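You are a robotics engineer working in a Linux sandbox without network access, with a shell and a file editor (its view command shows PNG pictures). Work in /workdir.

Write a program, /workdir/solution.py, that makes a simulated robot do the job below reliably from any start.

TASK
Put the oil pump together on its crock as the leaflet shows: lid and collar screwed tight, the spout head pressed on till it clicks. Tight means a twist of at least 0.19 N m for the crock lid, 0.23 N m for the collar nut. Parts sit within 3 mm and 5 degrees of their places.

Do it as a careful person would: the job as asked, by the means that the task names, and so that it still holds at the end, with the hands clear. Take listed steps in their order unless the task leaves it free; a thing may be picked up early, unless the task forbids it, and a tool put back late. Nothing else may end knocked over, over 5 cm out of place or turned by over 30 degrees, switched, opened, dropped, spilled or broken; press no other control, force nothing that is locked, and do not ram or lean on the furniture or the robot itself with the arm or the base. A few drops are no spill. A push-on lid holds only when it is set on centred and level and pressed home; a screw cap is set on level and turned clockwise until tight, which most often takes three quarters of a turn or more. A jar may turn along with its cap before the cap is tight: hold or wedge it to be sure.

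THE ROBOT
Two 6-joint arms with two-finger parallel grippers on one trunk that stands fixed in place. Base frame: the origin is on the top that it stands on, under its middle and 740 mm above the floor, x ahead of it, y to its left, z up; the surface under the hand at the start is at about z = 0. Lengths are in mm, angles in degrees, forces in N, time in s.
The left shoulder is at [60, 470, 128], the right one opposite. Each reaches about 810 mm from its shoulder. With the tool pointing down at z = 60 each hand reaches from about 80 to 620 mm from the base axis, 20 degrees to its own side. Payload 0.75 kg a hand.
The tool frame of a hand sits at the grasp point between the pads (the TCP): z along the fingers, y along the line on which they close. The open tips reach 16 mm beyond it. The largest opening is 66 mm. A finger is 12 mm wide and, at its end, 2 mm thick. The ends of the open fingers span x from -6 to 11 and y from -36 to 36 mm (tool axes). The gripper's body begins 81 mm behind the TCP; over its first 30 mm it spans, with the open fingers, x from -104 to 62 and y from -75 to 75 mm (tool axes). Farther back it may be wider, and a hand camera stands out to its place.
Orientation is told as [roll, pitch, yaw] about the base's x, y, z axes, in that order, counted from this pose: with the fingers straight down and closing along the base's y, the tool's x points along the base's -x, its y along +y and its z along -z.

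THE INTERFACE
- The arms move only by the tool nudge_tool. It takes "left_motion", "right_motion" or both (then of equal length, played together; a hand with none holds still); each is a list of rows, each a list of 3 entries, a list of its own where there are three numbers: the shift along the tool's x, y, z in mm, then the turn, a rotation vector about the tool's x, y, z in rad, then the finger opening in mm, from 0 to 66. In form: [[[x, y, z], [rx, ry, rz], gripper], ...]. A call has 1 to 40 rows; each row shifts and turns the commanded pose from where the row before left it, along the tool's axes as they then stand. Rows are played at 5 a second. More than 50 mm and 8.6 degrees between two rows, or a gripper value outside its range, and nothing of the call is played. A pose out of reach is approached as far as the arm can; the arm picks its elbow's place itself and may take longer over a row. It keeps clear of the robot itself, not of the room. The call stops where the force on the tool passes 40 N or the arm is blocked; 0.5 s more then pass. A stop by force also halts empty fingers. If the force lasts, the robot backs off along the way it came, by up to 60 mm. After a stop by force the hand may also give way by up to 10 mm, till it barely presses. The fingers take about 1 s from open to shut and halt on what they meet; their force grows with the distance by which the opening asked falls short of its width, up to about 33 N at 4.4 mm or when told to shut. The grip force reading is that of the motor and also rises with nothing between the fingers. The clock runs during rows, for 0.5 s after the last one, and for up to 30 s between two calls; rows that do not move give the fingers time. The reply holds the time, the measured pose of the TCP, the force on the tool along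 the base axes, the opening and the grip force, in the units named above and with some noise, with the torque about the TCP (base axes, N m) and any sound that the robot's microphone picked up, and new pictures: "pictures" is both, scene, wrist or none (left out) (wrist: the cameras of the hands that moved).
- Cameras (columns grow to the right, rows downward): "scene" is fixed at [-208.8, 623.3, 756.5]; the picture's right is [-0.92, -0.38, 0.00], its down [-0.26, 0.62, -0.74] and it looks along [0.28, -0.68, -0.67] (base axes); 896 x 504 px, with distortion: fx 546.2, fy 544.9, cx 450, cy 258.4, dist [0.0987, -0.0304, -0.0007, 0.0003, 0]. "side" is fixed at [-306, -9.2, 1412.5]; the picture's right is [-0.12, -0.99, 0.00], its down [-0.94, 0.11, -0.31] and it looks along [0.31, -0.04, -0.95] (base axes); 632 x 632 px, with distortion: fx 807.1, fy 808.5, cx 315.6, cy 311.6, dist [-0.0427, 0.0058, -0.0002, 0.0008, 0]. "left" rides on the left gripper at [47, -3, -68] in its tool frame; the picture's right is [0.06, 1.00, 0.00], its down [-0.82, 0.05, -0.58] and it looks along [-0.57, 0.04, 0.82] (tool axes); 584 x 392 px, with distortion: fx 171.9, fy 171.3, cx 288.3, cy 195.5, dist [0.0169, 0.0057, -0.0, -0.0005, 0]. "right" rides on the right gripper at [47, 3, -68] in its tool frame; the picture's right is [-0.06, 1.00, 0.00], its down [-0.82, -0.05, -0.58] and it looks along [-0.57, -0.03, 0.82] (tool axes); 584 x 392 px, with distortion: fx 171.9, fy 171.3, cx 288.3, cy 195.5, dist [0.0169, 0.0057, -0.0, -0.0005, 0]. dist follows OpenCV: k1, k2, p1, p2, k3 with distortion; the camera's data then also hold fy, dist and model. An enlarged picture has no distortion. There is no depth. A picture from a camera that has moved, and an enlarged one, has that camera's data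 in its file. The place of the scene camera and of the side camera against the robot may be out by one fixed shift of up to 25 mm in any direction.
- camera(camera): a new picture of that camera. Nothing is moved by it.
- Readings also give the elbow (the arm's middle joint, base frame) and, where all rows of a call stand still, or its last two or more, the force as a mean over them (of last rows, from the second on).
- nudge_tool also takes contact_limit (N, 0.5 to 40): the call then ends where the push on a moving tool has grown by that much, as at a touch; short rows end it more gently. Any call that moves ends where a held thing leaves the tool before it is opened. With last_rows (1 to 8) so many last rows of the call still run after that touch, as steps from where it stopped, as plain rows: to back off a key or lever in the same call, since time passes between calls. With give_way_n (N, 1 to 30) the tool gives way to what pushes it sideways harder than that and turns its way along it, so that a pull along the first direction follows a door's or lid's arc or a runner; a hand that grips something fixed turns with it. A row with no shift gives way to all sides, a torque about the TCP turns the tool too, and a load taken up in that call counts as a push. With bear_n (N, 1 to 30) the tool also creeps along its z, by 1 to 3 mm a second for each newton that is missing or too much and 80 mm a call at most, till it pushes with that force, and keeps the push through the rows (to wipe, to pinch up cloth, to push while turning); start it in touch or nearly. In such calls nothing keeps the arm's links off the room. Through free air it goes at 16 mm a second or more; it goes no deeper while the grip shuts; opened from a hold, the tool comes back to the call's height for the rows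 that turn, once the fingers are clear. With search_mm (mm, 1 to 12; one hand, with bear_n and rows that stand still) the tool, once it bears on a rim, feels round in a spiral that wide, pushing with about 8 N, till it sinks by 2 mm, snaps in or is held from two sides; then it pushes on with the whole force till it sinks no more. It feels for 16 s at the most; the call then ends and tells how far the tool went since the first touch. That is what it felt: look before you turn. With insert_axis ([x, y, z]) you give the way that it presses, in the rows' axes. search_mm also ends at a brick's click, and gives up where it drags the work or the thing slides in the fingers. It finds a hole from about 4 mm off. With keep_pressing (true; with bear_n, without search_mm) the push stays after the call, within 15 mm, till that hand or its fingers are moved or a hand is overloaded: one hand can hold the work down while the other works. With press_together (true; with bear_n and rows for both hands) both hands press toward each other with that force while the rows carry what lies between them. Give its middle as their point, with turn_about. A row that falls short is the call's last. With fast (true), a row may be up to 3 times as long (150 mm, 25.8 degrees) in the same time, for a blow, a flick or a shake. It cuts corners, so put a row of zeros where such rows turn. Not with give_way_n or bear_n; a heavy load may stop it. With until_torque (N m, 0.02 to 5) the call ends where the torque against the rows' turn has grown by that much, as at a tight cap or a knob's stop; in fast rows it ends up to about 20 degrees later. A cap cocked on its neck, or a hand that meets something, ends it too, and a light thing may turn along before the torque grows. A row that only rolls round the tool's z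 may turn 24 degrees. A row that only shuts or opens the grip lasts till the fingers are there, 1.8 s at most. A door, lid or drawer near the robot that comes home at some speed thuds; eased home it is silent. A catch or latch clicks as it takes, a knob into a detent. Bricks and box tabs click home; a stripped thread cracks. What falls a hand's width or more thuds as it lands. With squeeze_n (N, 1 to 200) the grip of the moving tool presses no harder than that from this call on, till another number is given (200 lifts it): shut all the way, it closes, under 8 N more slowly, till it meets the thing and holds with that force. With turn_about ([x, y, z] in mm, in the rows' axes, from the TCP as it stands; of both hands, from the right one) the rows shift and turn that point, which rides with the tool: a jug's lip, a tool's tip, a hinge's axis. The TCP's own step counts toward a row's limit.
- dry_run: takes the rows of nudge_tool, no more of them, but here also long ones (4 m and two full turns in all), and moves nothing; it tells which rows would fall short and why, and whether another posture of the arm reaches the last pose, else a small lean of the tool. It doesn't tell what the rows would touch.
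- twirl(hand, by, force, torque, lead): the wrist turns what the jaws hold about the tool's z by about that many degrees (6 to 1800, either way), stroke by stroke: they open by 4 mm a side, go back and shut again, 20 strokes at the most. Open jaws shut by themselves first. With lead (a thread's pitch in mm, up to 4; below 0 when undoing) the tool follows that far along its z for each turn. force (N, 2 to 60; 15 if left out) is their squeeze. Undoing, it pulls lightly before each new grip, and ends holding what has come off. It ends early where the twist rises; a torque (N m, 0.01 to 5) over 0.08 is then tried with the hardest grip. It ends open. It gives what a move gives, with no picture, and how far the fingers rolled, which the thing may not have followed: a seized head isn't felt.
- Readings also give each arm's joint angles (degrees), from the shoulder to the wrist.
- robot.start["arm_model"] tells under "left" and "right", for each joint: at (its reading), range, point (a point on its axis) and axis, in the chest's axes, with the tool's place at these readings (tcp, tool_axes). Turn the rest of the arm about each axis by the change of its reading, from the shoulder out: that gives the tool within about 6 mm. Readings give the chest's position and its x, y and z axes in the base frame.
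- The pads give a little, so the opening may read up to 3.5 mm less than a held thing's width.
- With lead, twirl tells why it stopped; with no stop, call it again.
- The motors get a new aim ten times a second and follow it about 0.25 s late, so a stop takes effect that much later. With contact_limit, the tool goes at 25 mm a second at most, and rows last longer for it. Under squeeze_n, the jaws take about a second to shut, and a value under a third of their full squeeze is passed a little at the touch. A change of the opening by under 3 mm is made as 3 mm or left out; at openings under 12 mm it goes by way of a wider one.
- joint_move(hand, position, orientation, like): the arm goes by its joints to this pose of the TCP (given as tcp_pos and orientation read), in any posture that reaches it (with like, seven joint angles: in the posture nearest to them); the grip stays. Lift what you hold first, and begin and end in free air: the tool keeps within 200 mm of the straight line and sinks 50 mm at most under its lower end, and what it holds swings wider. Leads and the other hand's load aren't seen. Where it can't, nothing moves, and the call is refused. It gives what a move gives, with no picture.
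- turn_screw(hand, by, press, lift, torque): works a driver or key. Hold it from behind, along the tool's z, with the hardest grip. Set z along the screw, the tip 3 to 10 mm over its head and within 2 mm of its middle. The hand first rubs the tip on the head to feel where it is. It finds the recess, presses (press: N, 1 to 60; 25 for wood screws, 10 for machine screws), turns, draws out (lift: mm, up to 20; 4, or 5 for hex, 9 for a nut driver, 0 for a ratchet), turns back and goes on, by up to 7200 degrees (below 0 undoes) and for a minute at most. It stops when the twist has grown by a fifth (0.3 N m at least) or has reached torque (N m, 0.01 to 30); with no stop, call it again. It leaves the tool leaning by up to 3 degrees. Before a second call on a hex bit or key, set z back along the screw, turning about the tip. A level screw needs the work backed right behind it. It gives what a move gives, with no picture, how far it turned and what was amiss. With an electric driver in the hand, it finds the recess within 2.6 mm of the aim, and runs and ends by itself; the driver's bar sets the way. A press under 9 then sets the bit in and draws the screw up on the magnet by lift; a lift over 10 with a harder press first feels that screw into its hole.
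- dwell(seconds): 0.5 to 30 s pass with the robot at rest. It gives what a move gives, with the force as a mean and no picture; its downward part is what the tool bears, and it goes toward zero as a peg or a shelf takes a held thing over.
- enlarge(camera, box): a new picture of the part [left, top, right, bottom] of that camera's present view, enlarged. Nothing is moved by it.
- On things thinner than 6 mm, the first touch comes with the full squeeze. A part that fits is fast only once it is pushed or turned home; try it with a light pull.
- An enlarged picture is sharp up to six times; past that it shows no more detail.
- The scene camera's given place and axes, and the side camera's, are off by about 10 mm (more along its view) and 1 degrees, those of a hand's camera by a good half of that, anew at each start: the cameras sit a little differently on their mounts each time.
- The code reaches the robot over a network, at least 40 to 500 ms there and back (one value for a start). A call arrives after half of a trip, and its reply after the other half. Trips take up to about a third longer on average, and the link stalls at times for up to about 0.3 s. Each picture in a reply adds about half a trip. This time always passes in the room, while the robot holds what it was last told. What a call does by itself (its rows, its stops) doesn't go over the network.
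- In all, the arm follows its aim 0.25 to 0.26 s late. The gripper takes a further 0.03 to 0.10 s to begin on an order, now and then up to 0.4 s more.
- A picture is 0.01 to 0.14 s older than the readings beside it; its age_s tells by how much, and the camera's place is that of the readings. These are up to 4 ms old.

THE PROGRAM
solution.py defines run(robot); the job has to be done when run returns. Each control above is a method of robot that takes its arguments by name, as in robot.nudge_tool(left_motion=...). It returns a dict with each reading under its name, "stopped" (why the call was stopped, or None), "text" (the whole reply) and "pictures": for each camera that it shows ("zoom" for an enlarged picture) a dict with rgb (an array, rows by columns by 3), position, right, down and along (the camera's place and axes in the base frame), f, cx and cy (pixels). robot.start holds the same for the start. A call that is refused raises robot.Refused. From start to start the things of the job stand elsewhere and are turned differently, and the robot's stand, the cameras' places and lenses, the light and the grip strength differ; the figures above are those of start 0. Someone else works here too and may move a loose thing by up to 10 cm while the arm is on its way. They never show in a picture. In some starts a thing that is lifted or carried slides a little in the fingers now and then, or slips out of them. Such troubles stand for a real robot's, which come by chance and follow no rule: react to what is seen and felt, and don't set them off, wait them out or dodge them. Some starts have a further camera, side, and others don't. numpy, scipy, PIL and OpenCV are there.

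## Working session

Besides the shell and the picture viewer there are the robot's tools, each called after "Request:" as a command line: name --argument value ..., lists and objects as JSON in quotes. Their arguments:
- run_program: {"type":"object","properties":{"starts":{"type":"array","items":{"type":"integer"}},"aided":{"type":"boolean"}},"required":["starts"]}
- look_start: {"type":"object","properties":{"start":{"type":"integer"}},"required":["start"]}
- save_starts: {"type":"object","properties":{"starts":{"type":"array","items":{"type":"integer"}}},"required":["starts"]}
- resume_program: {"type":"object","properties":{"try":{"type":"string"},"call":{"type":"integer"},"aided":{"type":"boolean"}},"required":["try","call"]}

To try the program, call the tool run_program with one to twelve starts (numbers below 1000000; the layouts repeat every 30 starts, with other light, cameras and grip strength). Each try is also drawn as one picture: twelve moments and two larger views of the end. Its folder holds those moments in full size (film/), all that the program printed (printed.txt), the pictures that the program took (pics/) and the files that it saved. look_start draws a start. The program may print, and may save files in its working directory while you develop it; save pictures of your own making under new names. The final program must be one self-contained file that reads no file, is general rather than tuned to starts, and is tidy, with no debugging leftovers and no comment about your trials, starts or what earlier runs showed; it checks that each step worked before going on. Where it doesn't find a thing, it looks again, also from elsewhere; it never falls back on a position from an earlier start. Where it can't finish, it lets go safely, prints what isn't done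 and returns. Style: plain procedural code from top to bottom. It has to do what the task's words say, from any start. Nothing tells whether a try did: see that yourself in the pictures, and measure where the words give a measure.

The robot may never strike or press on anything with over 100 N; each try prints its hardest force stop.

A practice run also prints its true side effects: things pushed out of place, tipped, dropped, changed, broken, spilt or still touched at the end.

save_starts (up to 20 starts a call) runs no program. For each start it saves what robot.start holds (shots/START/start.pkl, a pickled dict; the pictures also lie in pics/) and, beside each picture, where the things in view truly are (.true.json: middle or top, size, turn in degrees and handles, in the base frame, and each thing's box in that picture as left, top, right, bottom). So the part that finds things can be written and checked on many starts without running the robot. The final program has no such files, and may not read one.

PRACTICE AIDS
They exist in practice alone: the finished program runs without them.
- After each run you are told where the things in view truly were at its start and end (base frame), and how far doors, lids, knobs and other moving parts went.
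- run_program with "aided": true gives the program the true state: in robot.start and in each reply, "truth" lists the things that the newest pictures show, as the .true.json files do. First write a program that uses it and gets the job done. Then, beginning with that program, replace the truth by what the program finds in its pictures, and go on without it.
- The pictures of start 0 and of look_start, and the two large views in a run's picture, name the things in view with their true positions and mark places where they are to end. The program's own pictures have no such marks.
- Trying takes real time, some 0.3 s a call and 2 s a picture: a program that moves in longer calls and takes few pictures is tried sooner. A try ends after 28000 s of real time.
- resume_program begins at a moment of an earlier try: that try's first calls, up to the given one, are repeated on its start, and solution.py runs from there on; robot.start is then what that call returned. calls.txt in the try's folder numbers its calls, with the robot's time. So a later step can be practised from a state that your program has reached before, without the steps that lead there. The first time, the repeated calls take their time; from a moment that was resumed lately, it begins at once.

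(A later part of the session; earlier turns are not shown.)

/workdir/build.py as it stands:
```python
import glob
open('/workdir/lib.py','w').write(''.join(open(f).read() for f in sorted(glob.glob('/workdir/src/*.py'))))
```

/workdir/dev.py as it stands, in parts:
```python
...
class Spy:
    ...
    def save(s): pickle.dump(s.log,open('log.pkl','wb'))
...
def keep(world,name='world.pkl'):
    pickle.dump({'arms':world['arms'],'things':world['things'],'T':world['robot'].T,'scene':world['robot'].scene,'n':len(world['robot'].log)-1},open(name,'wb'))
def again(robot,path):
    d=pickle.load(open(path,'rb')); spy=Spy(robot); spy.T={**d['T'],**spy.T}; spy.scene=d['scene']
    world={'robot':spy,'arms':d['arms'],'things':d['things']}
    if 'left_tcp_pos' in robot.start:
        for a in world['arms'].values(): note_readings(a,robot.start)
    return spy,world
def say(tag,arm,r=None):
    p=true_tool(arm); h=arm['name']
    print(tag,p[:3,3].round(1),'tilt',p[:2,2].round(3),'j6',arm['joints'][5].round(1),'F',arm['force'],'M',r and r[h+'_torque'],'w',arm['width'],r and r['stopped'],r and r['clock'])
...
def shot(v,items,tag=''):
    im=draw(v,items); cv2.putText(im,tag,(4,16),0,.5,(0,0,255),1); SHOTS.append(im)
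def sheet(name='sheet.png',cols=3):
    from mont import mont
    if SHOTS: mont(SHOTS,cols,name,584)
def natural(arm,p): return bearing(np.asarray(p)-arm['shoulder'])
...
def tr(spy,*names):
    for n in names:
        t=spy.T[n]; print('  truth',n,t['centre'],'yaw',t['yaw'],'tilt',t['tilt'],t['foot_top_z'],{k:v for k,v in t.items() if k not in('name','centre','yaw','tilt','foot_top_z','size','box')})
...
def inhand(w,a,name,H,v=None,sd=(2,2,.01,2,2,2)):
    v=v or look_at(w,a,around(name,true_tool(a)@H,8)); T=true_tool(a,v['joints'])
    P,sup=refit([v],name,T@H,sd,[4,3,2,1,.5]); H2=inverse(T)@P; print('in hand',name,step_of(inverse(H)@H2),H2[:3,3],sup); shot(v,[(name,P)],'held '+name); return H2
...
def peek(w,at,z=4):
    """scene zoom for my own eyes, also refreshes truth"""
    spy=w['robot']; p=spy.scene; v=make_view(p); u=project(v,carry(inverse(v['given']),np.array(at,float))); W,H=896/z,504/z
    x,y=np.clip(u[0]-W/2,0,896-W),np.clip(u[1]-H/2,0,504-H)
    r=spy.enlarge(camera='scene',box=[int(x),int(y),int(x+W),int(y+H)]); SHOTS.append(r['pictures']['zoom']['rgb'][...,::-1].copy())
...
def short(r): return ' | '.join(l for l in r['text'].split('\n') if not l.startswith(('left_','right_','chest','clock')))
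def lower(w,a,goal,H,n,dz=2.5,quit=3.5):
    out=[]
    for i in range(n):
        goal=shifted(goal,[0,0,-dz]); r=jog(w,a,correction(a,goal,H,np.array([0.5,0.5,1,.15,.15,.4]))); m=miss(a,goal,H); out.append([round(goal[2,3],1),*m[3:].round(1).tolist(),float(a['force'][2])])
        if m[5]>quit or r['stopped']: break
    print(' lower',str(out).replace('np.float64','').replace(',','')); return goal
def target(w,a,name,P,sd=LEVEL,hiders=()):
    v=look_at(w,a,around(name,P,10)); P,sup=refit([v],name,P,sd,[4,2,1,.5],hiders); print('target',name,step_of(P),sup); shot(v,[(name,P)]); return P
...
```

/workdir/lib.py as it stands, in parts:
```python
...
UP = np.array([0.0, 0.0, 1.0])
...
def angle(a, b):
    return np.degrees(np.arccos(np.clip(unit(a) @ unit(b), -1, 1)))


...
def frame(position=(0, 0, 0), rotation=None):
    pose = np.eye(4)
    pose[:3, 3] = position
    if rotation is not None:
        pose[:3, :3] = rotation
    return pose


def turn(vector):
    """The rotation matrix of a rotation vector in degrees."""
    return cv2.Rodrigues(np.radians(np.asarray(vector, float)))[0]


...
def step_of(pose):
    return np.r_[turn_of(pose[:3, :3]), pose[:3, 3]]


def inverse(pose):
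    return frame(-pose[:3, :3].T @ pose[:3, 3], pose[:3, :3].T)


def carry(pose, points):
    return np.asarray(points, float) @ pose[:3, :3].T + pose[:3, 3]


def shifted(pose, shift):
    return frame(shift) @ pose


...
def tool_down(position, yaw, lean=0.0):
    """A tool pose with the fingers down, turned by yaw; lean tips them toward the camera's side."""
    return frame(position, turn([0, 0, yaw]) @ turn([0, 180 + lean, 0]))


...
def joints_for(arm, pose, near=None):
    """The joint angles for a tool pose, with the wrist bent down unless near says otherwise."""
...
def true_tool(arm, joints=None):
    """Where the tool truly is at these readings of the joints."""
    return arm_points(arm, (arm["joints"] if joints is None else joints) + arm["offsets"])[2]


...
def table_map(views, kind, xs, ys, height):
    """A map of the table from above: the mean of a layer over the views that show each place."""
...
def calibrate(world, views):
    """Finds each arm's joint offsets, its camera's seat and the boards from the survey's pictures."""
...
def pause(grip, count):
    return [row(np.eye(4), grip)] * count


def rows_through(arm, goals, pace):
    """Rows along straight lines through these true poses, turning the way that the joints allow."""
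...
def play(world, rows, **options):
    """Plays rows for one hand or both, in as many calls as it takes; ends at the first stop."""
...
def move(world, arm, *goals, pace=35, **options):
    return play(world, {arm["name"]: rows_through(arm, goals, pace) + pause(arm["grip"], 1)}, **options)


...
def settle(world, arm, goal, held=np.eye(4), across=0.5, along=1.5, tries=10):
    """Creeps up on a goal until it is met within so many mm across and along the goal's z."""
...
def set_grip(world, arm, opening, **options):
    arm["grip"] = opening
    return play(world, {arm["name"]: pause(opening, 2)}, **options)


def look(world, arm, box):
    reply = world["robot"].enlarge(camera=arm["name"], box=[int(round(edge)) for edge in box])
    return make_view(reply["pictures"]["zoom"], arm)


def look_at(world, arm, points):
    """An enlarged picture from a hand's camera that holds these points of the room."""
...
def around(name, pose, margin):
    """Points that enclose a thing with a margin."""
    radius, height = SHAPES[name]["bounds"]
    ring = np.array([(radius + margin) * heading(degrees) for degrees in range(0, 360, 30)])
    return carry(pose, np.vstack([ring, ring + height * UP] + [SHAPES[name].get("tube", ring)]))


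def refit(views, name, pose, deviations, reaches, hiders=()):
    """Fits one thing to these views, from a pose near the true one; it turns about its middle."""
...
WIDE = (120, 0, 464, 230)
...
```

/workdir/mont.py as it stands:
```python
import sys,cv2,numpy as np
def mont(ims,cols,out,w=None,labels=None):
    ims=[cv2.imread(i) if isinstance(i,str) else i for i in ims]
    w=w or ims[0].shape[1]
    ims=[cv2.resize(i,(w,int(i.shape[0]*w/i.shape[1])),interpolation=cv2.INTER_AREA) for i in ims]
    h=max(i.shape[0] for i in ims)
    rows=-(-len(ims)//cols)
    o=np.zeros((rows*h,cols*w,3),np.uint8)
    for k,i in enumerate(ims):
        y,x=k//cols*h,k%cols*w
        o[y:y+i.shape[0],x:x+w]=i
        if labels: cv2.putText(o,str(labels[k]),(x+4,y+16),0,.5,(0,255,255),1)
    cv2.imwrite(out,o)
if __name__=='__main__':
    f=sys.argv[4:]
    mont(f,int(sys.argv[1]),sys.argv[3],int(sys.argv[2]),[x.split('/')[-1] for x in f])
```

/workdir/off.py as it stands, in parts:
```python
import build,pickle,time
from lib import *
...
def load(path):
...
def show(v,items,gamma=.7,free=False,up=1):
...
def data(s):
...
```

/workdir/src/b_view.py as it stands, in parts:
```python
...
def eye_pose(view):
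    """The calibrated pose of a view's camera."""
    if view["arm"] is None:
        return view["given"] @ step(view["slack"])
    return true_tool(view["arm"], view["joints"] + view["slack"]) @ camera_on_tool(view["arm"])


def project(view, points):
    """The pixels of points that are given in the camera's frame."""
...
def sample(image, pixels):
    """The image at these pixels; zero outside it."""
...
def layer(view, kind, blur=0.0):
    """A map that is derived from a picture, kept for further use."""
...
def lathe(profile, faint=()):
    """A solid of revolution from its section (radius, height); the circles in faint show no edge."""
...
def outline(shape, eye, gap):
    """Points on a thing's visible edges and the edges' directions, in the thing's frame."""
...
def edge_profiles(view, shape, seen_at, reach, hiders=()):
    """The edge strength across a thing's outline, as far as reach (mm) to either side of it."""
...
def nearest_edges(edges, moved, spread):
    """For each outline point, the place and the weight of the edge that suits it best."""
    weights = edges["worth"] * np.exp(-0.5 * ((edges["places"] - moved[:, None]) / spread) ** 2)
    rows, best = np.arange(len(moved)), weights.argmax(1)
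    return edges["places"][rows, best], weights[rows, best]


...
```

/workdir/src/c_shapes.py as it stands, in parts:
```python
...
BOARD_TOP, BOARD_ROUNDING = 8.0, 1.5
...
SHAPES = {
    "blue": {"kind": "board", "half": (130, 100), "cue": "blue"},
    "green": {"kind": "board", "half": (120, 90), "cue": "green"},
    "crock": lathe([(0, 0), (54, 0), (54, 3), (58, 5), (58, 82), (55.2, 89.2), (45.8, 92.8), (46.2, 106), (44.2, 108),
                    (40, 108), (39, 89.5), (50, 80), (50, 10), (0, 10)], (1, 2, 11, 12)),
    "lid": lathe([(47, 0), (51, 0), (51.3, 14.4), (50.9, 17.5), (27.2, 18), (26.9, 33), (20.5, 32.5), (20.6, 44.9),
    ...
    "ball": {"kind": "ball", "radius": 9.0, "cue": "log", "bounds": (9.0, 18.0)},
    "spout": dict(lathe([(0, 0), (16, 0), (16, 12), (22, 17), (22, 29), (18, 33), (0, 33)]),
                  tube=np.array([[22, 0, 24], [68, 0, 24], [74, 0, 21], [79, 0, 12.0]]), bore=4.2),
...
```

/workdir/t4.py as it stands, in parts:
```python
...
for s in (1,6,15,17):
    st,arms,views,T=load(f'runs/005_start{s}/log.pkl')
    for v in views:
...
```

```bash
cd /workdir; cat > src/d_find.py <<'E'


# ---------------------------------------------------------------- finding things

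CELL, STOREY = 2.0, 5.0


def edge_field(views, xs, ys, height):
    """The edges that the views agree on at this height, as complex numbers of twice their angle."""
    grid = np.stack(np.broadcast_arrays(xs[None], ys[:, None], height), -1).astype(np.float32)
    total, count = 0, 0
    for view in views:
        local = carry(inverse(eye_pose(view)), grid)
        pixels = project(view, local)
        seen = sample(layer(view, "free"), pixels) * (local[..., 2] > 40)
        uu, uv, vv = np.moveaxis(sample(layer(view, "grain", 1.3), pixels), -1, 0)
        du, dv = (np.gradient(pixels[..., k], axis=1) + 1j * np.gradient(pixels[..., k], axis=0) for k in (0, 1))
        field = uu * du * du + 2 * uv * du * dv + vv * dv * dv
        size = uu * abs(du) ** 2 + 2 * uv * (du * dv.conj()).real + vv * abs(dv) ** 2
        total, count = total + seen * field / (size + 1e-6) * (uu + vv), count + seen
    return (total / (count + 0.7)).astype(np.complex64)


def resting_poses(name):
    """The ways in which a thing may stand or lie on the table or on a board, with its middle over the origin."""
    shape, poses = SHAPES[name], []
    for (roll, pitch, height), yaws in shape["rests"]:
        for yaw in yaws:
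            for ground in (0, BOARD_TOP):
                poses.append(frame((ground + height) * UP, turn([0, 0, yaw]) @ turn([roll, pitch, 0])) @ inverse(middle_of(name)))
    return poses


def middle_of(name):
    return frame(SHAPES[name]["bounds"][1] / 2 * UP)


def candidates(views, name, low, high, count):
    """The resting poses between two corners of the table that suit the views best."""
    shape, border = SHAPES[name], 45
    xs, ys = (np.arange(low[k] - border * CELL, high[k] + border * CELL, CELL) for k in (0, 1))
    rows, columns = len(ys) - 2 * border, len(xs) - 2 * border
    poses, fields, colours, scores = resting_poses(name), {}, {}, []
    for pose in poses:
        points, tangents = outline(shape.get("sought", shape), carry(inverse(pose), 400 * UP), shape["bounds"][0] / 5)
        points, tangents = carry(pose, points), tangents @ pose[:3, :3].T
        weights = -(tangents[:, 0] - 1j * tangents[:, 1]).astype(np.complex64) ** 2
        score = np.zeros((rows, columns), np.complex64)
        for (x, y, z), weight in zip(np.round(points / [CELL, CELL, STOREY]).astype(int), weights):
            if z not in fields:
                fields[z] = edge_field(views, xs, ys, z * STOREY)
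            score += weight * fields[z][border + y:border + y + rows, border + x:border + x + columns]
        top = round(points[:, 2].max() / STOREY)
        if top not in colours:
            colours[top] = cv2.blur(table_map(views, shape["colour"], xs, ys, top * STOREY), (5, 5))
        scores.append(score.real / abs(weights).sum() * (0.3 + 0.7 * colours[top][border:-border, border:-border]))
    best, choice, found = np.max(scores, 0), np.argmax(scores, 0), []
    for _ in range(count):
        _, score, _, (column, row_) = cv2.minMaxLoc(best)
        found.append((score, shifted(poses[choice[row_, column]], [xs[border + column], ys[border + row_], 0])))
        cv2.circle(best, (column, row_), 8, -1, -1)
    return found
E
python - <<'E'
s=open('/workdir/src/c_shapes.py').read()
s+='''
ALL_ROUND = range(0, 360, 10)
for name in ("crock", "lid", "collar", "barrel", "rod", "spring", "ball", "spout"):
    SHAPES[name]["colour"] = "grey"
    SHAPES[name]["rests"] = [((0, 0, SHAPES[name]["bounds"][1] / 2), [0])]
SHAPES["spout"].update(colour="red", rests=[((roll, 0, 16.5), ALL_ROUND) for roll in (0, 80, -80)])
SHAPES["barrel"]["rests"].append(((0, 88, 15), ALL_ROUND))
SHAPES["rod"]["rests"].append(((0, 94, 9), ALL_ROUND))
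SHAPES["spring"]["rests"].append(((0, 90, 11.5), range(0, 180, 15)))
SHAPES["spring"]["sought"] = dict(lathe([(11, z) for z in np.arange(1, 52, 1.99)]), inside=np.zeros((1, 1), bool))
'''
open('/workdir/src/c_shapes.py','w').write(s)
E
cat > t.py <<'E'
from off import *
import sys
for s in map(int,sys.argv[1:]):
    w,views,T=data(s)
    for n,h in [('crock','left'),('crock','right'),('lid','left'),('collar','left'),('spout','left'),('barrel','right'),('rod','right'),('spring','right'),('ball','right')]:
        t=time.time(); V=[v for v in views if v['arm']['name']==h]
        lo,hi=((-70,-100),(380,460)) if h=='left' else ((-70,-500),(380,60))
        C=candidates(V,n,lo,hi,5); tc=np.array(T[n]['centre'])
        d=[np.linalg.norm((p@middle_of(n))[:2,3]-tc[:2]) for sc,p in C]
        print(s,n,T[n]['tilt'],' '.join('%.2f%s'%(sc,'*' if e<(42 if n=='spout' else 14) else ' ') for (sc,p),e in zip(C,d)),round(time.time()-t,1))
E
python build.py; (python t.py 0 4 6 > v/o1.txt &  python t.py 14 15 17 > v/o2.txt; wait); paste v/o1.txt v/o2.txt
```

```text
0 crock 0 0.12  0.12  0.10  0.10  0.09  0.9	
0 crock 0 0.11  0.11  0.10* 0.10  0.09  0.9	
0 lid 0 0.21* 0.16  0.16* 0.14  0.14  0.6	
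0 collar 13 0.27* 0.16  0.14  0.13  0.10  0.3	
0 spout 0 0.50* 0.23* 0.20* 0.14* 0.13* 2.0	
0 barrel 0 0.33* 0.18  0.17  0.16  0.16  1.6	
0 rod 0 0.30* 0.25  0.21  0.21  0.20  1.4	
0 spring 0 0.34  0.32  0.31  0.30  0.28  1.9	
0 ball 40 0.34* 0.18  0.16  0.14  0.14  0.2	
4 crock 0 0.11  0.11  0.10  0.09  0.09  0.8	
4 crock 0 0.12  0.11* 0.11  0.10  0.10  0.9	
4 lid 0 0.30* 0.19  0.17  0.13* 0.13  0.6	
4 collar 0 0.48* 0.19  0.16* 0.13  0.11  0.3	
4 spout 0 0.56* 0.21* 0.20* 0.17* 0.14* 2.0	
4 barrel 0 0.48* 0.21  0.19  0.19  0.18  1.6	
4 rod 0 0.36* 0.25  0.25  0.24  0.24  1.5	
4 spring 90 0.36  0.33  0.32  0.29  0.28  1.9	
4 ball 0 0.40* 0.22  0.20  0.19  0.18  0.3	
6 crock 0 0.13* 0.13  0.10  0.09  0.09  0.9	
6 crock 0 0.13  0.12  0.12  0.12* 0.11  0.9	
6 lid 9 0.38* 0.17* 0.17  0.15  0.15  0.7	
6 collar 0 0.31* 0.24  0.19  0.12  0.11  0.4	
6 spout 0 0.50* 0.20* 0.13* 0.13* 0.11* 2.1	
6 barrel 90 0.31* 0.25  0.20  0.20  0.20  1.6	
6 rod 0 0.35* 0.29  0.28  0.27  0.27  1.4	
6 spring 90 0.31  0.29  0.29  0.29  0.28  1.8	
6 ball 0 0.34* 0.27  0.21  0.21  0.21  0.3	Traceback (most recent call last):
  File "/workdir/t.py", line 1, in <module>
    from off import *
  File "/workdir/off.py", line 4, in <module>
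    np.set_printoptions(suppress=True,linewidth=200,precision=2)
    ^^
NameError: name 'np' is not defined
```

```bash
cd /workdir; sed -i 's/^import build,pickle,time/import pickle,time/' off.py; cat > t2.py <<'E'
from off import *
ims=[]
for s,z in ((0,50),(4,15),(14,15),(17,15)):
    w,views,T=data(s); V=[v for v in views if v['arm']['name']=='right']
    xs,ys=np.arange(-70,400,1.),np.arange(-500,80,1.)
    F=edge_field(V,xs,ys,z); g=table_map(V,'grey',xs,ys,z)
    im=cv2.cvtColor(np.dstack([np.angle(F)%(2*np.pi)/np.pi*90,255+0*g,np.clip(abs(F)*400,0,255)]).astype(np.uint8),cv2.COLOR_HSV2BGR)
    for sc,p in candidates(V,'spring',(-70,-500),(380,60),5):
        c=(p@middle_of('spring'))[:3,3]; cv2.circle(im,(int(c[0]+70),int(c[1]+500)),20,(255,255,255),1)
    c=T['spring']['centre']; cv2.circle(im,(int(c[0]+70),int(c[1]+500)),35,(0,255,255),1)
    ims.append(np.vstack([im,np.dstack([g*255]*3).astype(np.uint8)]))
cv2.imwrite('v/a.png',np.hstack(ims))
E
python t2.py
```

```text
(no output)
```

View /workdir/v/a.png

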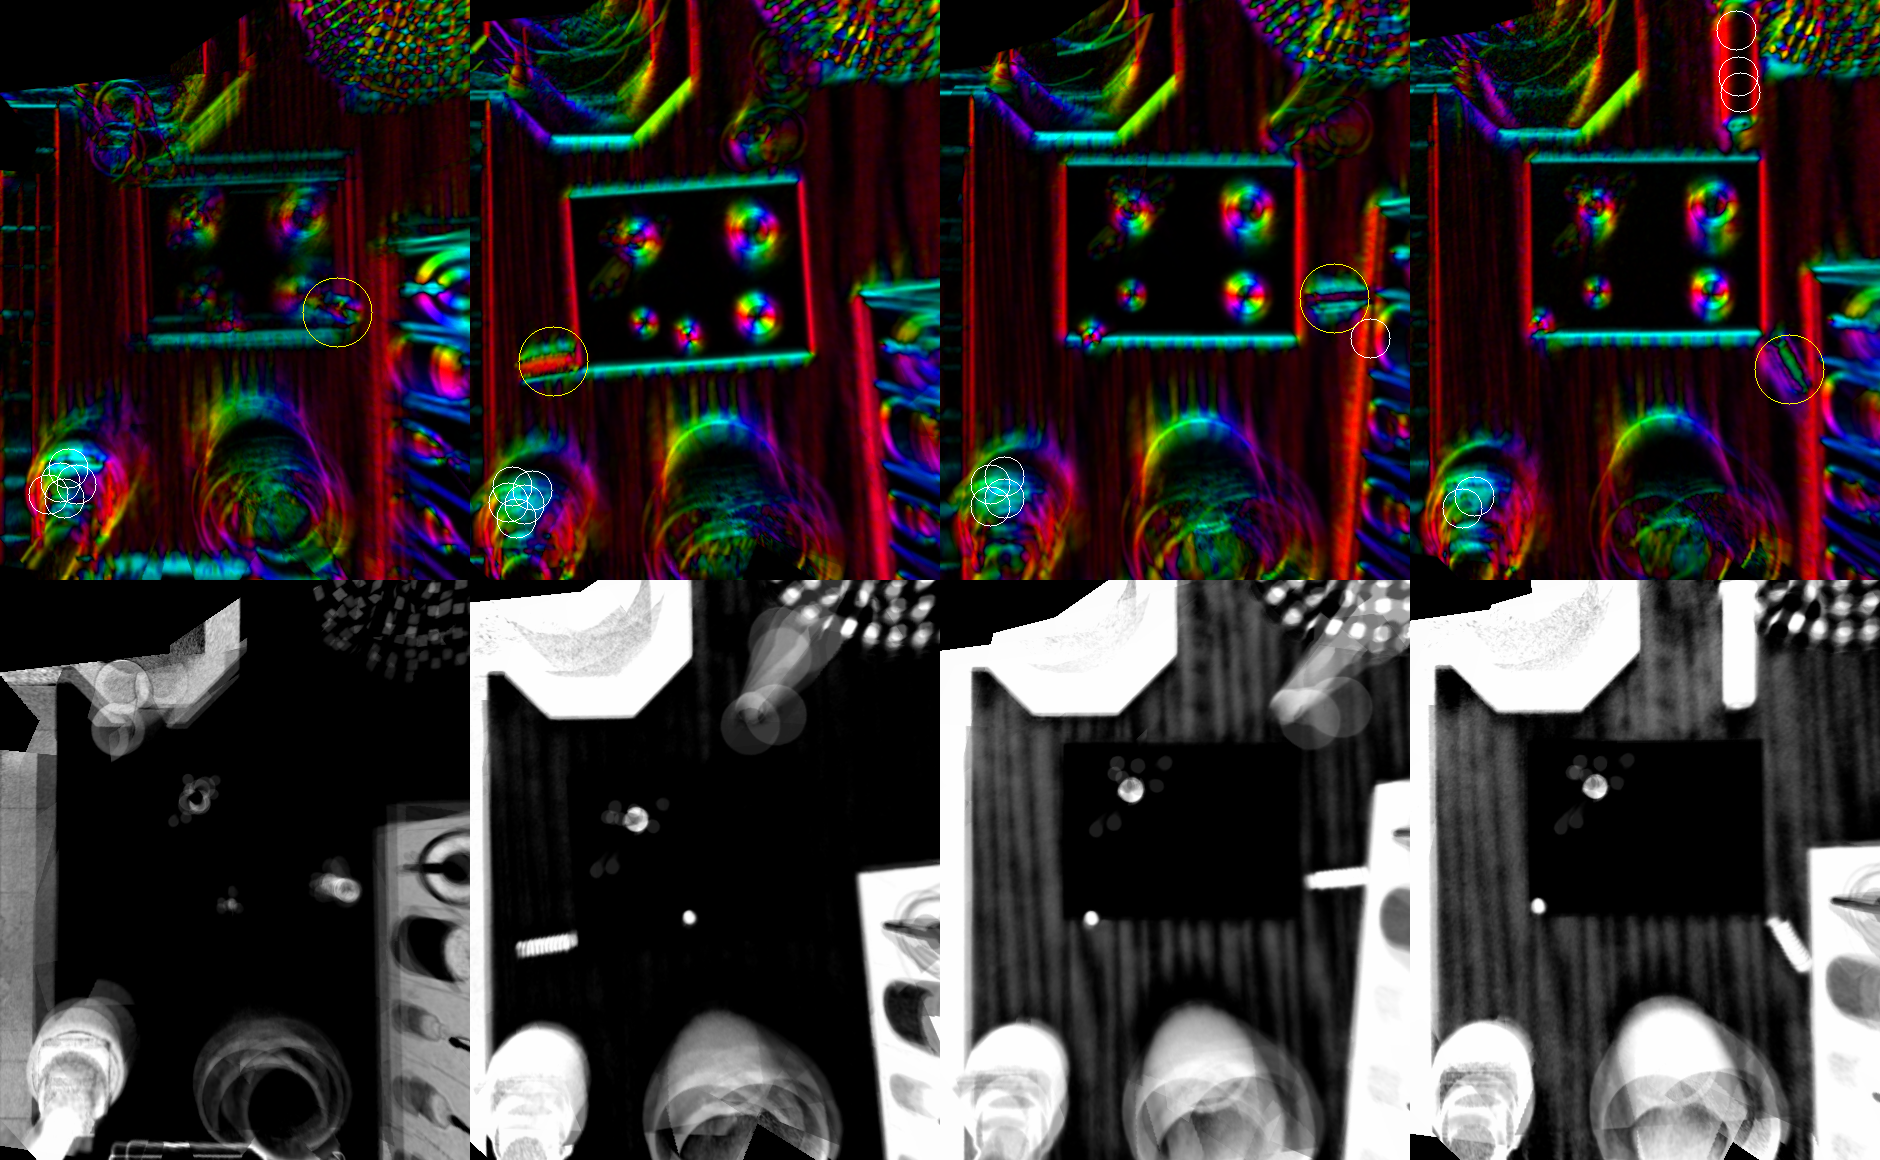

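```bash
cd /workdir; cat > t.py <<'E'
from off import *
items=[]
for s in (1,6,15,17):
    st,arms,views,T=load(f'runs/005_start{s}/log.pkl')
    w={'arms':arms,'things':{}}; calibrate(w,views[:14])
    V=[v for v in views[:14] if v['arm']['name']=='left']; Z=[v for v in views[14:] if v['tag']=='spout']
    sc,P=candidates(V,'spout',(-70,100),(380,460),1)[0]
    P,sup=refit(V,'spout',P,[10,10,10,5,5,5],[8,6,4,3,2]); P,sup2=refit(Z+V,'spout',P,[3,3,3,3,3,3],[3,2,1]); print(s,sc,sup,sup2,step_of(P),angle(P[:3,2],UP))
    items+=[[v,P] for v in Z]
    for v in views: v['maps']={}
def make(p): return dict(SHAPES['spout'],**lathe([(0,0),(p[0],0),(p[0],p[1]),(p[2],p[3]),(p[2],p[4]),(p[5],p[6]),(0,p[6])]),tube=np.array([[22,0,p[7]],[p[8],0,p[9]],[p[10],0,p[11]]]),bore=p[12])
p=np.array([16,12,22,17,29,18,33,24,70,24,79,10,4.2])
def cost(p):
    sh=make(p); tot=0;n=0
    for v,P in items:
        e=edge_profiles(v,sh,inverse(eye_pose(v))@P,1.0); d,wt=nearest_edges(e,np.zeros(len(e['points'])),e['spread']*SP); tot+=wt.sum(); n+=len(wt)
    return -tot/n
for it,(SP,st) in enumerate([(1.5,1.5),(1.2,1),(1,.7),(.7,.5),(.5,.3),(.4,.3),(.3,.2),(.3,.1)]):
    SHAPES['spout']=make(p)
    for x in items: x[1]=refit([x[0]],'spout',x[1],[1,1,1,1,1,.5],[2,1,.5])[0]
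    c=cost(p)
    for k in range(len(p)):
        if k==6: continue
        for sg in (1,-1):
            while True:
                q=p.copy(); q[k]+=sg*st; cq=cost(q)
                if cq<c-1e-4: p,c=q,cq
                else: break
    print(p,round(c,3))
mont([show(v,[(make(p),P)]) for v,P in items],4,'v/a.png',500)
E
python t.py
```

```text
1 0.39263492822647095 0.5537971887310158 0.6855448491556464 [  20.32  -25.17 -152.56   41.09  313.46    5.91] 23.407865652164933
6 0.4581780433654785 0.8350599668859515 0.6531499819065921 [  0.93   0.65 -18.28 205.92 372.69   0.71] 1.1323494846901383
15 0.2851928472518921 0.5128773278831651 0.319095002819358 [ -3.63  11.8  100.06  -1.56 271.05  -3.82] 10.827496231202007
17 0.579700767993927 0.8170527620940728 0.544583994109452 [ -2.66   1.09 108.26 240.43 267.58   8.35] 2.469535131304291
[16.  12.  22.  20.  29.  18.  33.  24.  70.  24.  79.  11.5  4.2] -0.857
[15.  12.  22.  20.  29.  18.  33.  24.  69.  24.  79.  11.5  4.2] -0.845
[15.  12.  22.  20.  29.  18.  33.  24.  69.  24.  79.  11.5  4.2] -0.835
[15.  12.  22.  20.  29.  18.  33.  24.  69.  24.  78.5 12.   4.2] -0.806
[15.  12.  22.  20.3 28.7 18.  33.  24.  69.  24.  78.5 11.7  4.2] -0.776
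[15.  12.  22.  20.3 28.7 18.  33.  24.3 69.  24.  78.2 11.7  4.2] -0.755
[15.  12.  22.  20.3 28.7 18.  33.  24.3 69.  24.  78.  11.7  4.4] -0.728
[15.  12.  22.  20.1 28.7 18.  33.  24.1 69.  24.  78.  11.7  4.3] -0.734
```

View /workdir/v/a.png

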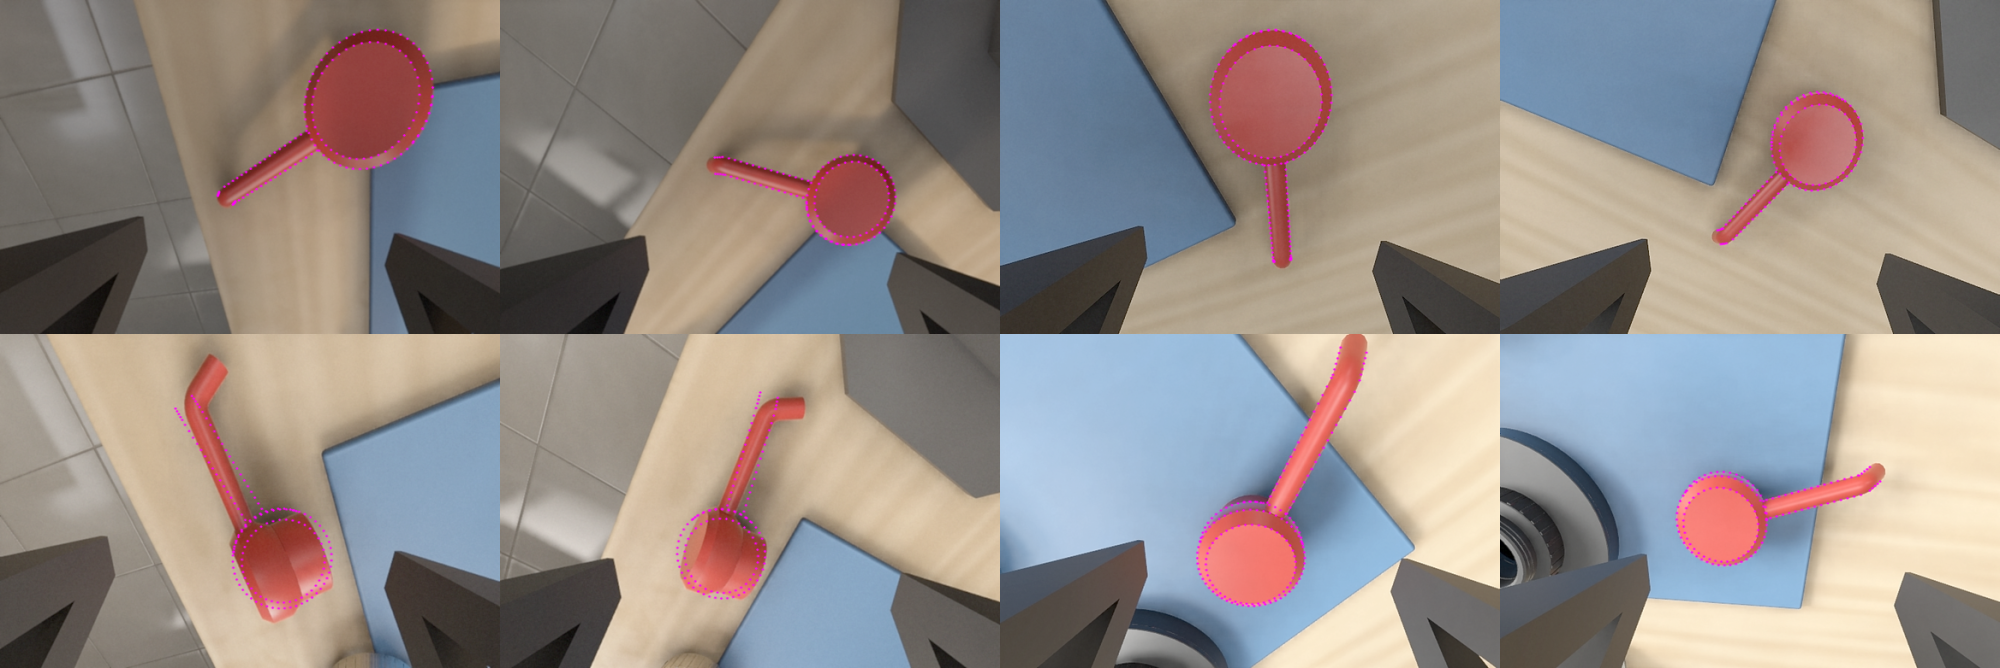

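```bash
cd /workdir; python - <<'E'
s=open('t.py').read()
s=s.replace("    sc,P=candidates","    SHAPES['spout']['rests']=[((r,0,16.5),ALL_ROUND) for r in ((80,-80) if s==15 else (0,))]\n    sc,P=candidates")
s=s.replace("[16,12,22,17,29,18,33,24,70,24,79,10,4.2]","[16,12,22,17,29,18,33,24,70,24,80,8,4.2]").replace("mont([show(v,[(make(p),P)]) for v,P in items],4","mont([show(v,[(make(p),P)]) for v,P in items[4:]],4")
open('t.py','w').write(s)
E
python t.py
```

```text
1 0.39263492822647095 0.5537971887310158 0.6855448491556464 [  20.32  -25.17 -152.56   41.09  313.46    5.91] 23.407865652164933
6 0.4581780433654785 0.8350599668859515 0.6531499819065921 [  0.93   0.65 -18.28 205.92 372.69   0.71] 1.1323494846901383
15 0.2456951141357422 0.665183637768464 0.4591559976965175 [-70.05 -57.2   86.6   18.64 275.55  19.76] 79.77489029090202
17 0.579700767993927 0.8170527620940728 0.544583994109452 [ -2.66   1.09 108.26 240.43 267.58   8.35] 2.469535131304291
[16.  13.5 22.  20.  29.  18.  33.  24.  68.5 24.  80.   9.5  4.2] -0.918
[17.  13.5 22.  20.  29.  18.  33.  24.  68.5 24.  80.   8.5  4.2] -0.912
[17.7 14.2 22.  20.  29.  18.  33.  24.  69.2 24.  79.3  8.5  4.2] -0.907
[17.7 13.7 22.  20.  29.  18.  33.  24.  69.2 24.  79.3  9.   4.2] -0.896
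[17.7 13.7 22.  20.  29.  18.  33.  24.  69.5 24.  79.3  9.   4.2] -0.874
[17.7 13.7 22.  20.  29.  18.  33.  24.  69.5 24.  79.3  9.3  4.2] -0.853
[17.7 13.7 22.  20.  29.  18.  33.  24.  69.7 24.  79.3  9.3  4.2] -0.819
[17.7 13.8 22.  20.  28.9 18.  33.  24.1 69.7 24.  79.4  9.2  4.3] -0.828
```

View /workdir/v/a.png

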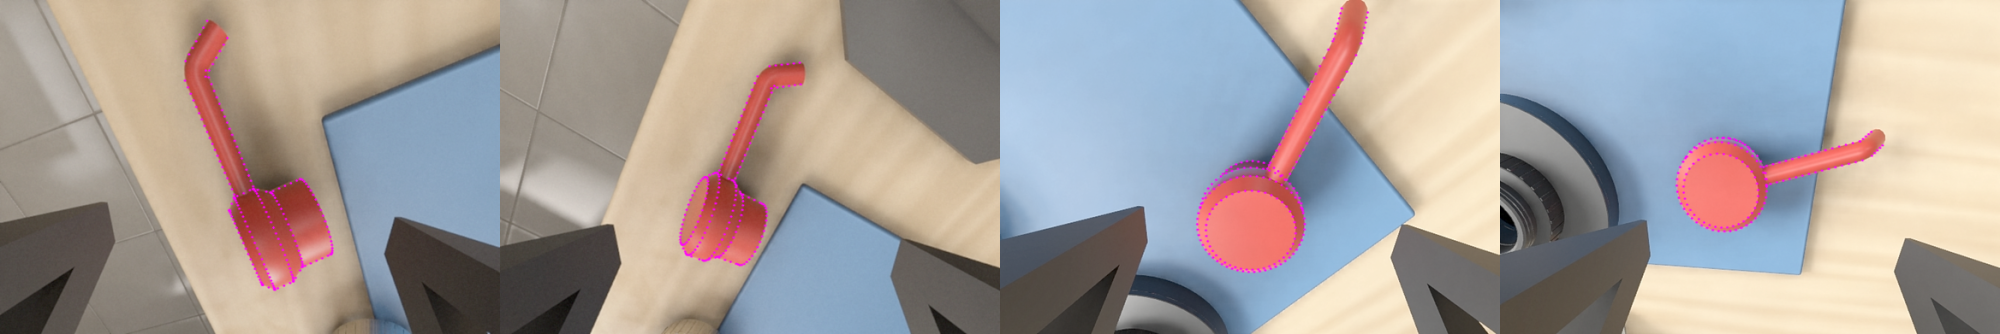

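```bash
cd /workdir; python - <<'E'
s=open('src/c_shapes.py').read()
a=s.index('    "spout": dict('); b=s.index('}\n\nALL_ROUND')
s=s[:a]+'''    "spout": dict(lathe([(0, 0), (17.7, 0), (17.7, 13.8), (22, 20), (22, 29), (18, 33), (0, 33)]),
                  tube=np.array([[22, 0, 24], [69.7, 0, 24], [79.4, 0, 9.2]]), bore=4.3),
'''+s[b:]
open('src/c_shapes.py','w').write(s)
E
python build.py
cat > solution.py <<'E'
import sys; sys.path.insert(0,'/workdir')
from dev import *
def run(robot):
    spy,w=again(robot,'/workdir/runs/017_start1/w9.pkl'); L,R=w['arms']['left'],w['arms']['right']
    try:
        P=true_tool(L)@L['H']; c=np.r_[P[:2,3],0]; yaw=natural(L,c)
        move(w,L,tool_down(c+[0,0,240],0)); move(w,L,tool_down(c+[0,0,222],0))
        Rd=target(w,L,'rod',frame(c+[0,0,105]),[1,1,.01,3,3,1],[('collar',frame(c+[0,0,132]))]); top=carry(Rd,[0,0,95]); print('top',top)
        target(w,L,'collar',frame(c+[0,0,132]),[.01,.01,.01,3,3,1],[('rod',Rd)])
        V=[]; move(w,L,tool_down(c+[0,0,260],0))
        for p,y in (((60,250,200),-100),((30,260,160),-140)):
            move(w,L,tool_down(p,y)); V.append(look(w,L,WIDE))
        sc,P=candidates(V,'spout',(-70,200),(200,400),1)[0]; P,sup=refit(V,'spout',P,[10,10,10,5,5,5],[8,6,4,3,2,1]); print(sc,sup,step_of(P))
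        G=P@tool_down([0,0,24],0)@frame([-2,0,0]); print(joints_for(L,G))
        move(w,L,G@frame([0,0,-70]),G@frame([0,0,-45]))
        P=target(w,L,'spout',P,[2,2,2,2,2,2]); G=P@tool_down([0,0,24],0)@frame([-2,0,0])
        move(w,L,G@frame([0,0,-5]),pace=12); print(settle(w,L,G,across=.8,along=1))
        set_grip(w,L,0,squeeze_n=200); r=set_grip(w,L,0); say('gripped',L,r); H=inverse(true_tool(L))@P
        move(w,L,shifted(G,[0,0,60]),tool_down((100,200,280),0)); H=inhand(w,L,'spout',H,sd=(2,2,2,2,2,2))
        goal=frame(top+[0,0,6],turn([0,0,180]))
        move(w,L,shifted(goal,[0,0,30])@inverse(H),shifted(goal,[0,0,3])@inverse(H),pace=20); print(settle(w,L,goal,H))
        v=look_at(w,L,around('spout',true_tool(L)@H,8)); shot(v,[('spout',true_tool(L)@H),('rod',Rd)])
        L['H']=H; L['goal']=goal; keep(w,'w10.pkl'); print('KEPT',len(spy.log)-1)
        goal=lower(w,L,goal,H,12); peek(w,c+[0,0,190]); tr(spy,'rod','spout')
        keep(w,'w11.pkl'); print('KEPT',len(spy.log)-1)
        for b in (8,12,16,20,25,30):
            r=play(w,{'left':pause(0,8)},bear_n=b); say('bear %d'%b,L,r); print(short(r))
            if 'click' in r['text']: break
        peek(w,c+[0,0,190]); tr(spy,'rod','spout','crock'); inhand(w,L,'spout',H)
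    finally: spy.save(); sheet(cols=4)
E
```

```text
(no output)
```

Request:
resume_program --try "017_start1" --call 343 --aided true

```text
start 1: the program crashed; ended at 495 s after 13 calls; force stops 0; side effects: none; picture: runs/019_start1/film.png
truly, at the start (base frame, mm): pump barrel middle [170.0, -296.0, 68.0], turned -62.0 degrees; valve ball middle [283.0, -202.0, 17.0], turned 152.0 degrees; pump spring middle [157.0, -171.0, 34.0], turned 83.0 degrees; piston rod middle [117.0, -290.0, 56.0], turned -90.0 degrees; crock lid middle [227.0, 220.0, 31.0], turned -90.0 degrees; collar nut middle [131.0, 85.0, 11.0], turned -100.0 degrees; spout head middle [6.0, 307.0, 17.0], turned -67.0 degrees; oil pump leaflet middle [435.0, -29.0, 133.0], turned -97.0 degrees; stoneware crock middle [187.0, -20.0, 54.0], turned -90.0 degrees; blue drying board middle [167.0, 220.0, 4.0], turned -90.0 degrees; green drying board middle [167.0, -250.0, 15.0], turned -90.0 degrees
truly, at the end (base frame, mm): pump barrel middle [191.0, -22.0, 88.0], turned -56.0 degrees; piston rod middle [191.0, -23.0, 152.0], turned -100.0 degrees; crock lid middle [191.0, -22.0, 117.0], turned 6.0 degrees; collar nut middle [191.0, -22.0, 142.0], turned 158.0 degrees; spout head middle [8.0, 309.0, 17.0], turned -63.0 degrees; blue drying board middle [167.0, 223.0, 4.0], turned -91.0 degrees; green drying board middle [167.0, -250.0, 15.0], turned -90.0 degrees; stoneware crock middle [191.0, -22.0, 54.0], turned -95.0 degrees; oil pump leaflet middle [435.0, -29.0, 133.0], turned -97.0 degrees; napkin middle [362.0, -571.0, 16.0], its own corners [[402.0, -603.0, 1.0], [350.0, -662.0, 16.0], [258.0, -541.0, 1.0], [460.0, -445.0, 1.0]], 34% lying open
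target rod [ -0.2   -0.28  -0.   189.1  -27.45 105.12] 0.6867128278258092
top [188.64 -27.12 200.12]
target collar [  0.    -0.     0.   189.34 -26.74 132.57] 0.8235777319998822
0.36326807737350464 0.46984031697288653 [  16.29   -7.7  -151.77   40.07  320.26    6.63]
[116.99 -23.12 155.75 -16.17  52.04 -25.16]
target spout [  21.24  -22.39 -148.81   41.63  318.45    6.22] 0.8591247979709953
Traceback (most recent call last):
  File "solution.py", line 17, in run
    move(w,L,G@frame([0,0,-5]),pace=12); print(settle(w,L,G,across=.8,along=1))
                                               ~~~~~~^^^^^^^^^^^^^^^^^^^^^^^^^
  File "/workdir/lib.py", line 702, in settle
    if jog(world, arm, correction(arm, goal, held, slack))["stopped"]:
       ~~~^^^^^^^^^^^^^^^^^^^^^^^^^^^^^^^^^^^^^^^^^^^^^^^^
  File "/workdir/lib.py", line 675, in jog
    reply = play(world, {arm["name"]: [row(inverse(arm["read"]) @ arm_points(arm, before + aim)[2], arm["grip"])]
  File "/workdir/lib.py", line 660, in play
    reply = act(world, "nudge_tool", pictures="none", **options,
  File "/workdir/lib.py", line 618, in act
    reply = getattr(world["robot"], control)(**arguments)
  File "/workdir/dev.py", line 15, in g
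    r=f(**k); s.log.append((n,k,r)); s.eat(r); return r
Refused: row 1 steps farther than a row can; nothing moved
```

```bash
cd /workdir; python - <<'E'
import pickle
log=pickle.load(open('runs/019_start1/log.pkl','rb'))
for n,k,r in log[7:]:
    if n=='nudge_tool': print(len(k['left_motion']),r['left_tcp_pos'],r['left_orientation'],r['left_joint angles'],r['left_force'],r['left_elbow'],' | '.join(l for l in r['text'].split('\n') if not l.startswith(('left_','right_','chest','clock'))))
E
```

```text
7 [41.0, 262.9, 157.3] [0.6, 3.4, -143.1] [97.9, -25.9, 0.0, 128.9, -2.9, 79.1, -44.6] [0.4, -1.8, 4.5] [70.8, 546.9, 423.9] left joints allow a turn about the tool's z of: [130.0, -220.0]
5 [32.7, 321.6, 99.5] [8.3, 13.7, -155.6] [120.1, -32.5, 0.0, 146.4, -15.4, 73.0, -31.2] [-3.8, -6.3, 3.1] [116.1, 566.0, 413.0] left hand out of reach, approached as far as the arm can: row 3 (row 3: the arm would meet the robot's body; short by 4.0 mm and 1.0 degrees) | left joints allow a turn about the tool's z of: [140.0, -200.0]
7 [33.2, 322.0, 98.4] [8.9, 13.6, -155.4] [120.5, -32.8, 0.0, 146.8, -15.8, 72.6, -30.4] [-2.4, -6.4, 3.9] [116.9, 567.0, 413.0] left hand out of reach, approached as far as the arm can: row 1 (row 1: the arm would meet the robot's body; short by 9.0 mm and 2.0 degrees) | left joints allow a turn about the tool's z of: [0.0, -200.0]
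```

```bash
cd /workdir; python - <<'E'
s=open('solution.py').read()
s=s.replace("""        G=P@tool_down([0,0,24],0)@frame([-2,0,0]); print(joints_for(L,G))
""","""        P=frame([41.63,318.45,6.22],turn([21.24,-22.39,-148.81])); best=None
        for spin,lean in ((0,0),(180,0),(40,0),(-40,0),(140,0),(220,0),(0,20),(0,-20),(180,20),(180,-20)):
            g=tool_down([0,0,24],spin,lean)@frame([-2,0,0]); G=P@g
            rows=rows_through(dict(L),[G@frame([0,0,-70]),G],35)
            r=robot.dry_run(left_motion=rows); print(spin,lean,joints_for(L,G).round(),len(rows),[k for k in r],r['text'][:330])
            if best is None and 'short' not in r['text']: best=g
        if best is None: return
        g=best; G=P@g
""").replace("G=P@tool_down([0,0,24],0)@frame([-2,0,0])\n","G=P@g\n")
open('solution.py','w').write(s)
E
```

```text
(no output)
```

Request:
resume_program --try "017_start1" --call 343 --aided true

```text
start 1: the program ran to its end; ended at 494 s after 19 calls; force stops 0; side effects: none; picture: runs/020_start1/film.png
truly, at the start (base frame, mm): pump barrel middle [170.0, -296.0, 68.0], turned -62.0 degrees; valve ball middle [283.0, -202.0, 17.0], turned 152.0 degrees; pump spring middle [157.0, -171.0, 34.0], turned 83.0 degrees; piston rod middle [117.0, -290.0, 56.0], turned -90.0 degrees; crock lid middle [227.0, 220.0, 31.0], turned -90.0 degrees; collar nut middle [131.0, 85.0, 11.0], turned -100.0 degrees; spout head middle [6.0, 307.0, 17.0], turned -67.0 degrees; oil pump leaflet middle [435.0, -29.0, 133.0], turned -97.0 degrees; stoneware crock middle [187.0, -20.0, 54.0], turned -90.0 degrees; blue drying board middle [167.0, 220.0, 4.0], turned -90.0 degrees; green drying board middle [167.0, -250.0, 15.0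], turned -90.0 degrees
truly, at the end (base frame, mm): pump barrel middle [191.0, -22.0, 88.0], turned -56.0 degrees; piston rod middle [191.0, -23.0, 152.0], turned -100.0 degrees; crock lid middle [191.0, -22.0, 117.0], turned 6.0 degrees; collar nut middle [191.0, -22.0, 142.0], turned 158.0 degrees; spout head middle [8.0, 309.0, 17.0], turned -63.0 degrees; blue drying board middle [167.0, 223.0, 4.0], turned -91.0 degrees; green drying board middle [167.0, -250.0, 15.0], turned -90.0 degrees; stoneware crock middle [191.0, -22.0, 54.0], turned -95.0 degrees; oil pump leaflet middle [435.0, -29.0, 133.0], turned -97.0 degrees; napkin middle [362.0, -571.0, 16.0], its own corners [[402.0, -603.0, 1.0], [350.0, -662.0, 16.0], [258.0, -541.0, 1.0], [460.0, -445.0, 1.0]], 34% lying open
s'] left hand would fall short: row 8 (row 8: the arm would meet the robot's body; short by 29.0 mm and 1.0 degrees; no clear posture reaches the last pose from here; it does with the tool turned by [13.0, 5.0, 4.0] degrees about the base axes)
-40 0 [132. -24. 160. -29.  52. -40.] 10 ['stopped', 'text', 'left hand would fall short', 'truth', 'pictures'] left hand would fall short: row 8, 9, 10 (row 8: the arm would meet the robot's body; short by 13.0 mm and 7.0 degrees; no clear posture reaches the last pose from here)
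140 0 [130. -25. 160. -29.  52. 138.] 19 ['stopped', 'text', 'left hand would fall short', 'truth', 'pictures'] left hand would fall short: row 16, 17, 18, 19 (row 16: the arm would meet the robot's body; short by 5.0 mm and 8.0 degrees; no clear posture reaches the last pose from here)
220 0 [ 131.  -25.  160.  -29.   52. -141.] 22 ['stopped', 'text', 'left hand would fall short', 'truth', 'pictures'] left hand would fall short: row 21, 22 (row 21: the arm would meet the robot's body; short by 15.0 mm and 0.0 degrees; no clear posture reaches the last pose from here; it does with the tool turned by [13.0, 5.0, 4.0] degrees about the base axes)
0 20 [136.  -5. 150. -28.  65.   7.] 8 ['stopped', 'text', 'left hand would fall short', 'truth', 'pictures'] left hand would fall short: row 7, 8 (row 7: the arm would meet the robot's body; short by 6.0 mm and 0.0 degrees; no clear posture reaches the last pose from here; it does with the tool turned by [21.0, 14.0, 16.0] degrees about the base axes)
0 -20 [113. -44. 169. -15.  37. -31.] 6 ['stopped', 'text', 'left hand would fall short', 'truth', 'pictures'] left hand would fall short: row 3, 4, 5, 6 (row 3: the arm would meet the robot's body; short by 4.0 mm and 1.0 degrees; no clear posture reaches the last pose from here)
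180 20 [111. -45. 169. -14.  37. 146.] 24 ['stopped', 'text', 'left hand would fall short', 'truth', 'pictures'] left hand would fall short: row 17, 18, 19, 20, 21, 22, 23, 24 (row 17: the arm would meet the robot's body; short by 6.0 mm and 8.0 degrees; no clear posture reaches the last pose from here)
180 -20 [ 136.   -6.  151.  -28.   66. -173.] 26 ['stopped', 'text', 'left hand would fall short', 'truth', 'pictures'] left hand would fall short: row 24, 25, 26 (row 24: joint 6 at its end (1 is at the shoulder); short by 1.0 mm and 4.0 degrees; no clear posture reaches the last pose from here; it does with the tool turned by [21.0, 14.0, 16.0] degrees about the base axes)
```

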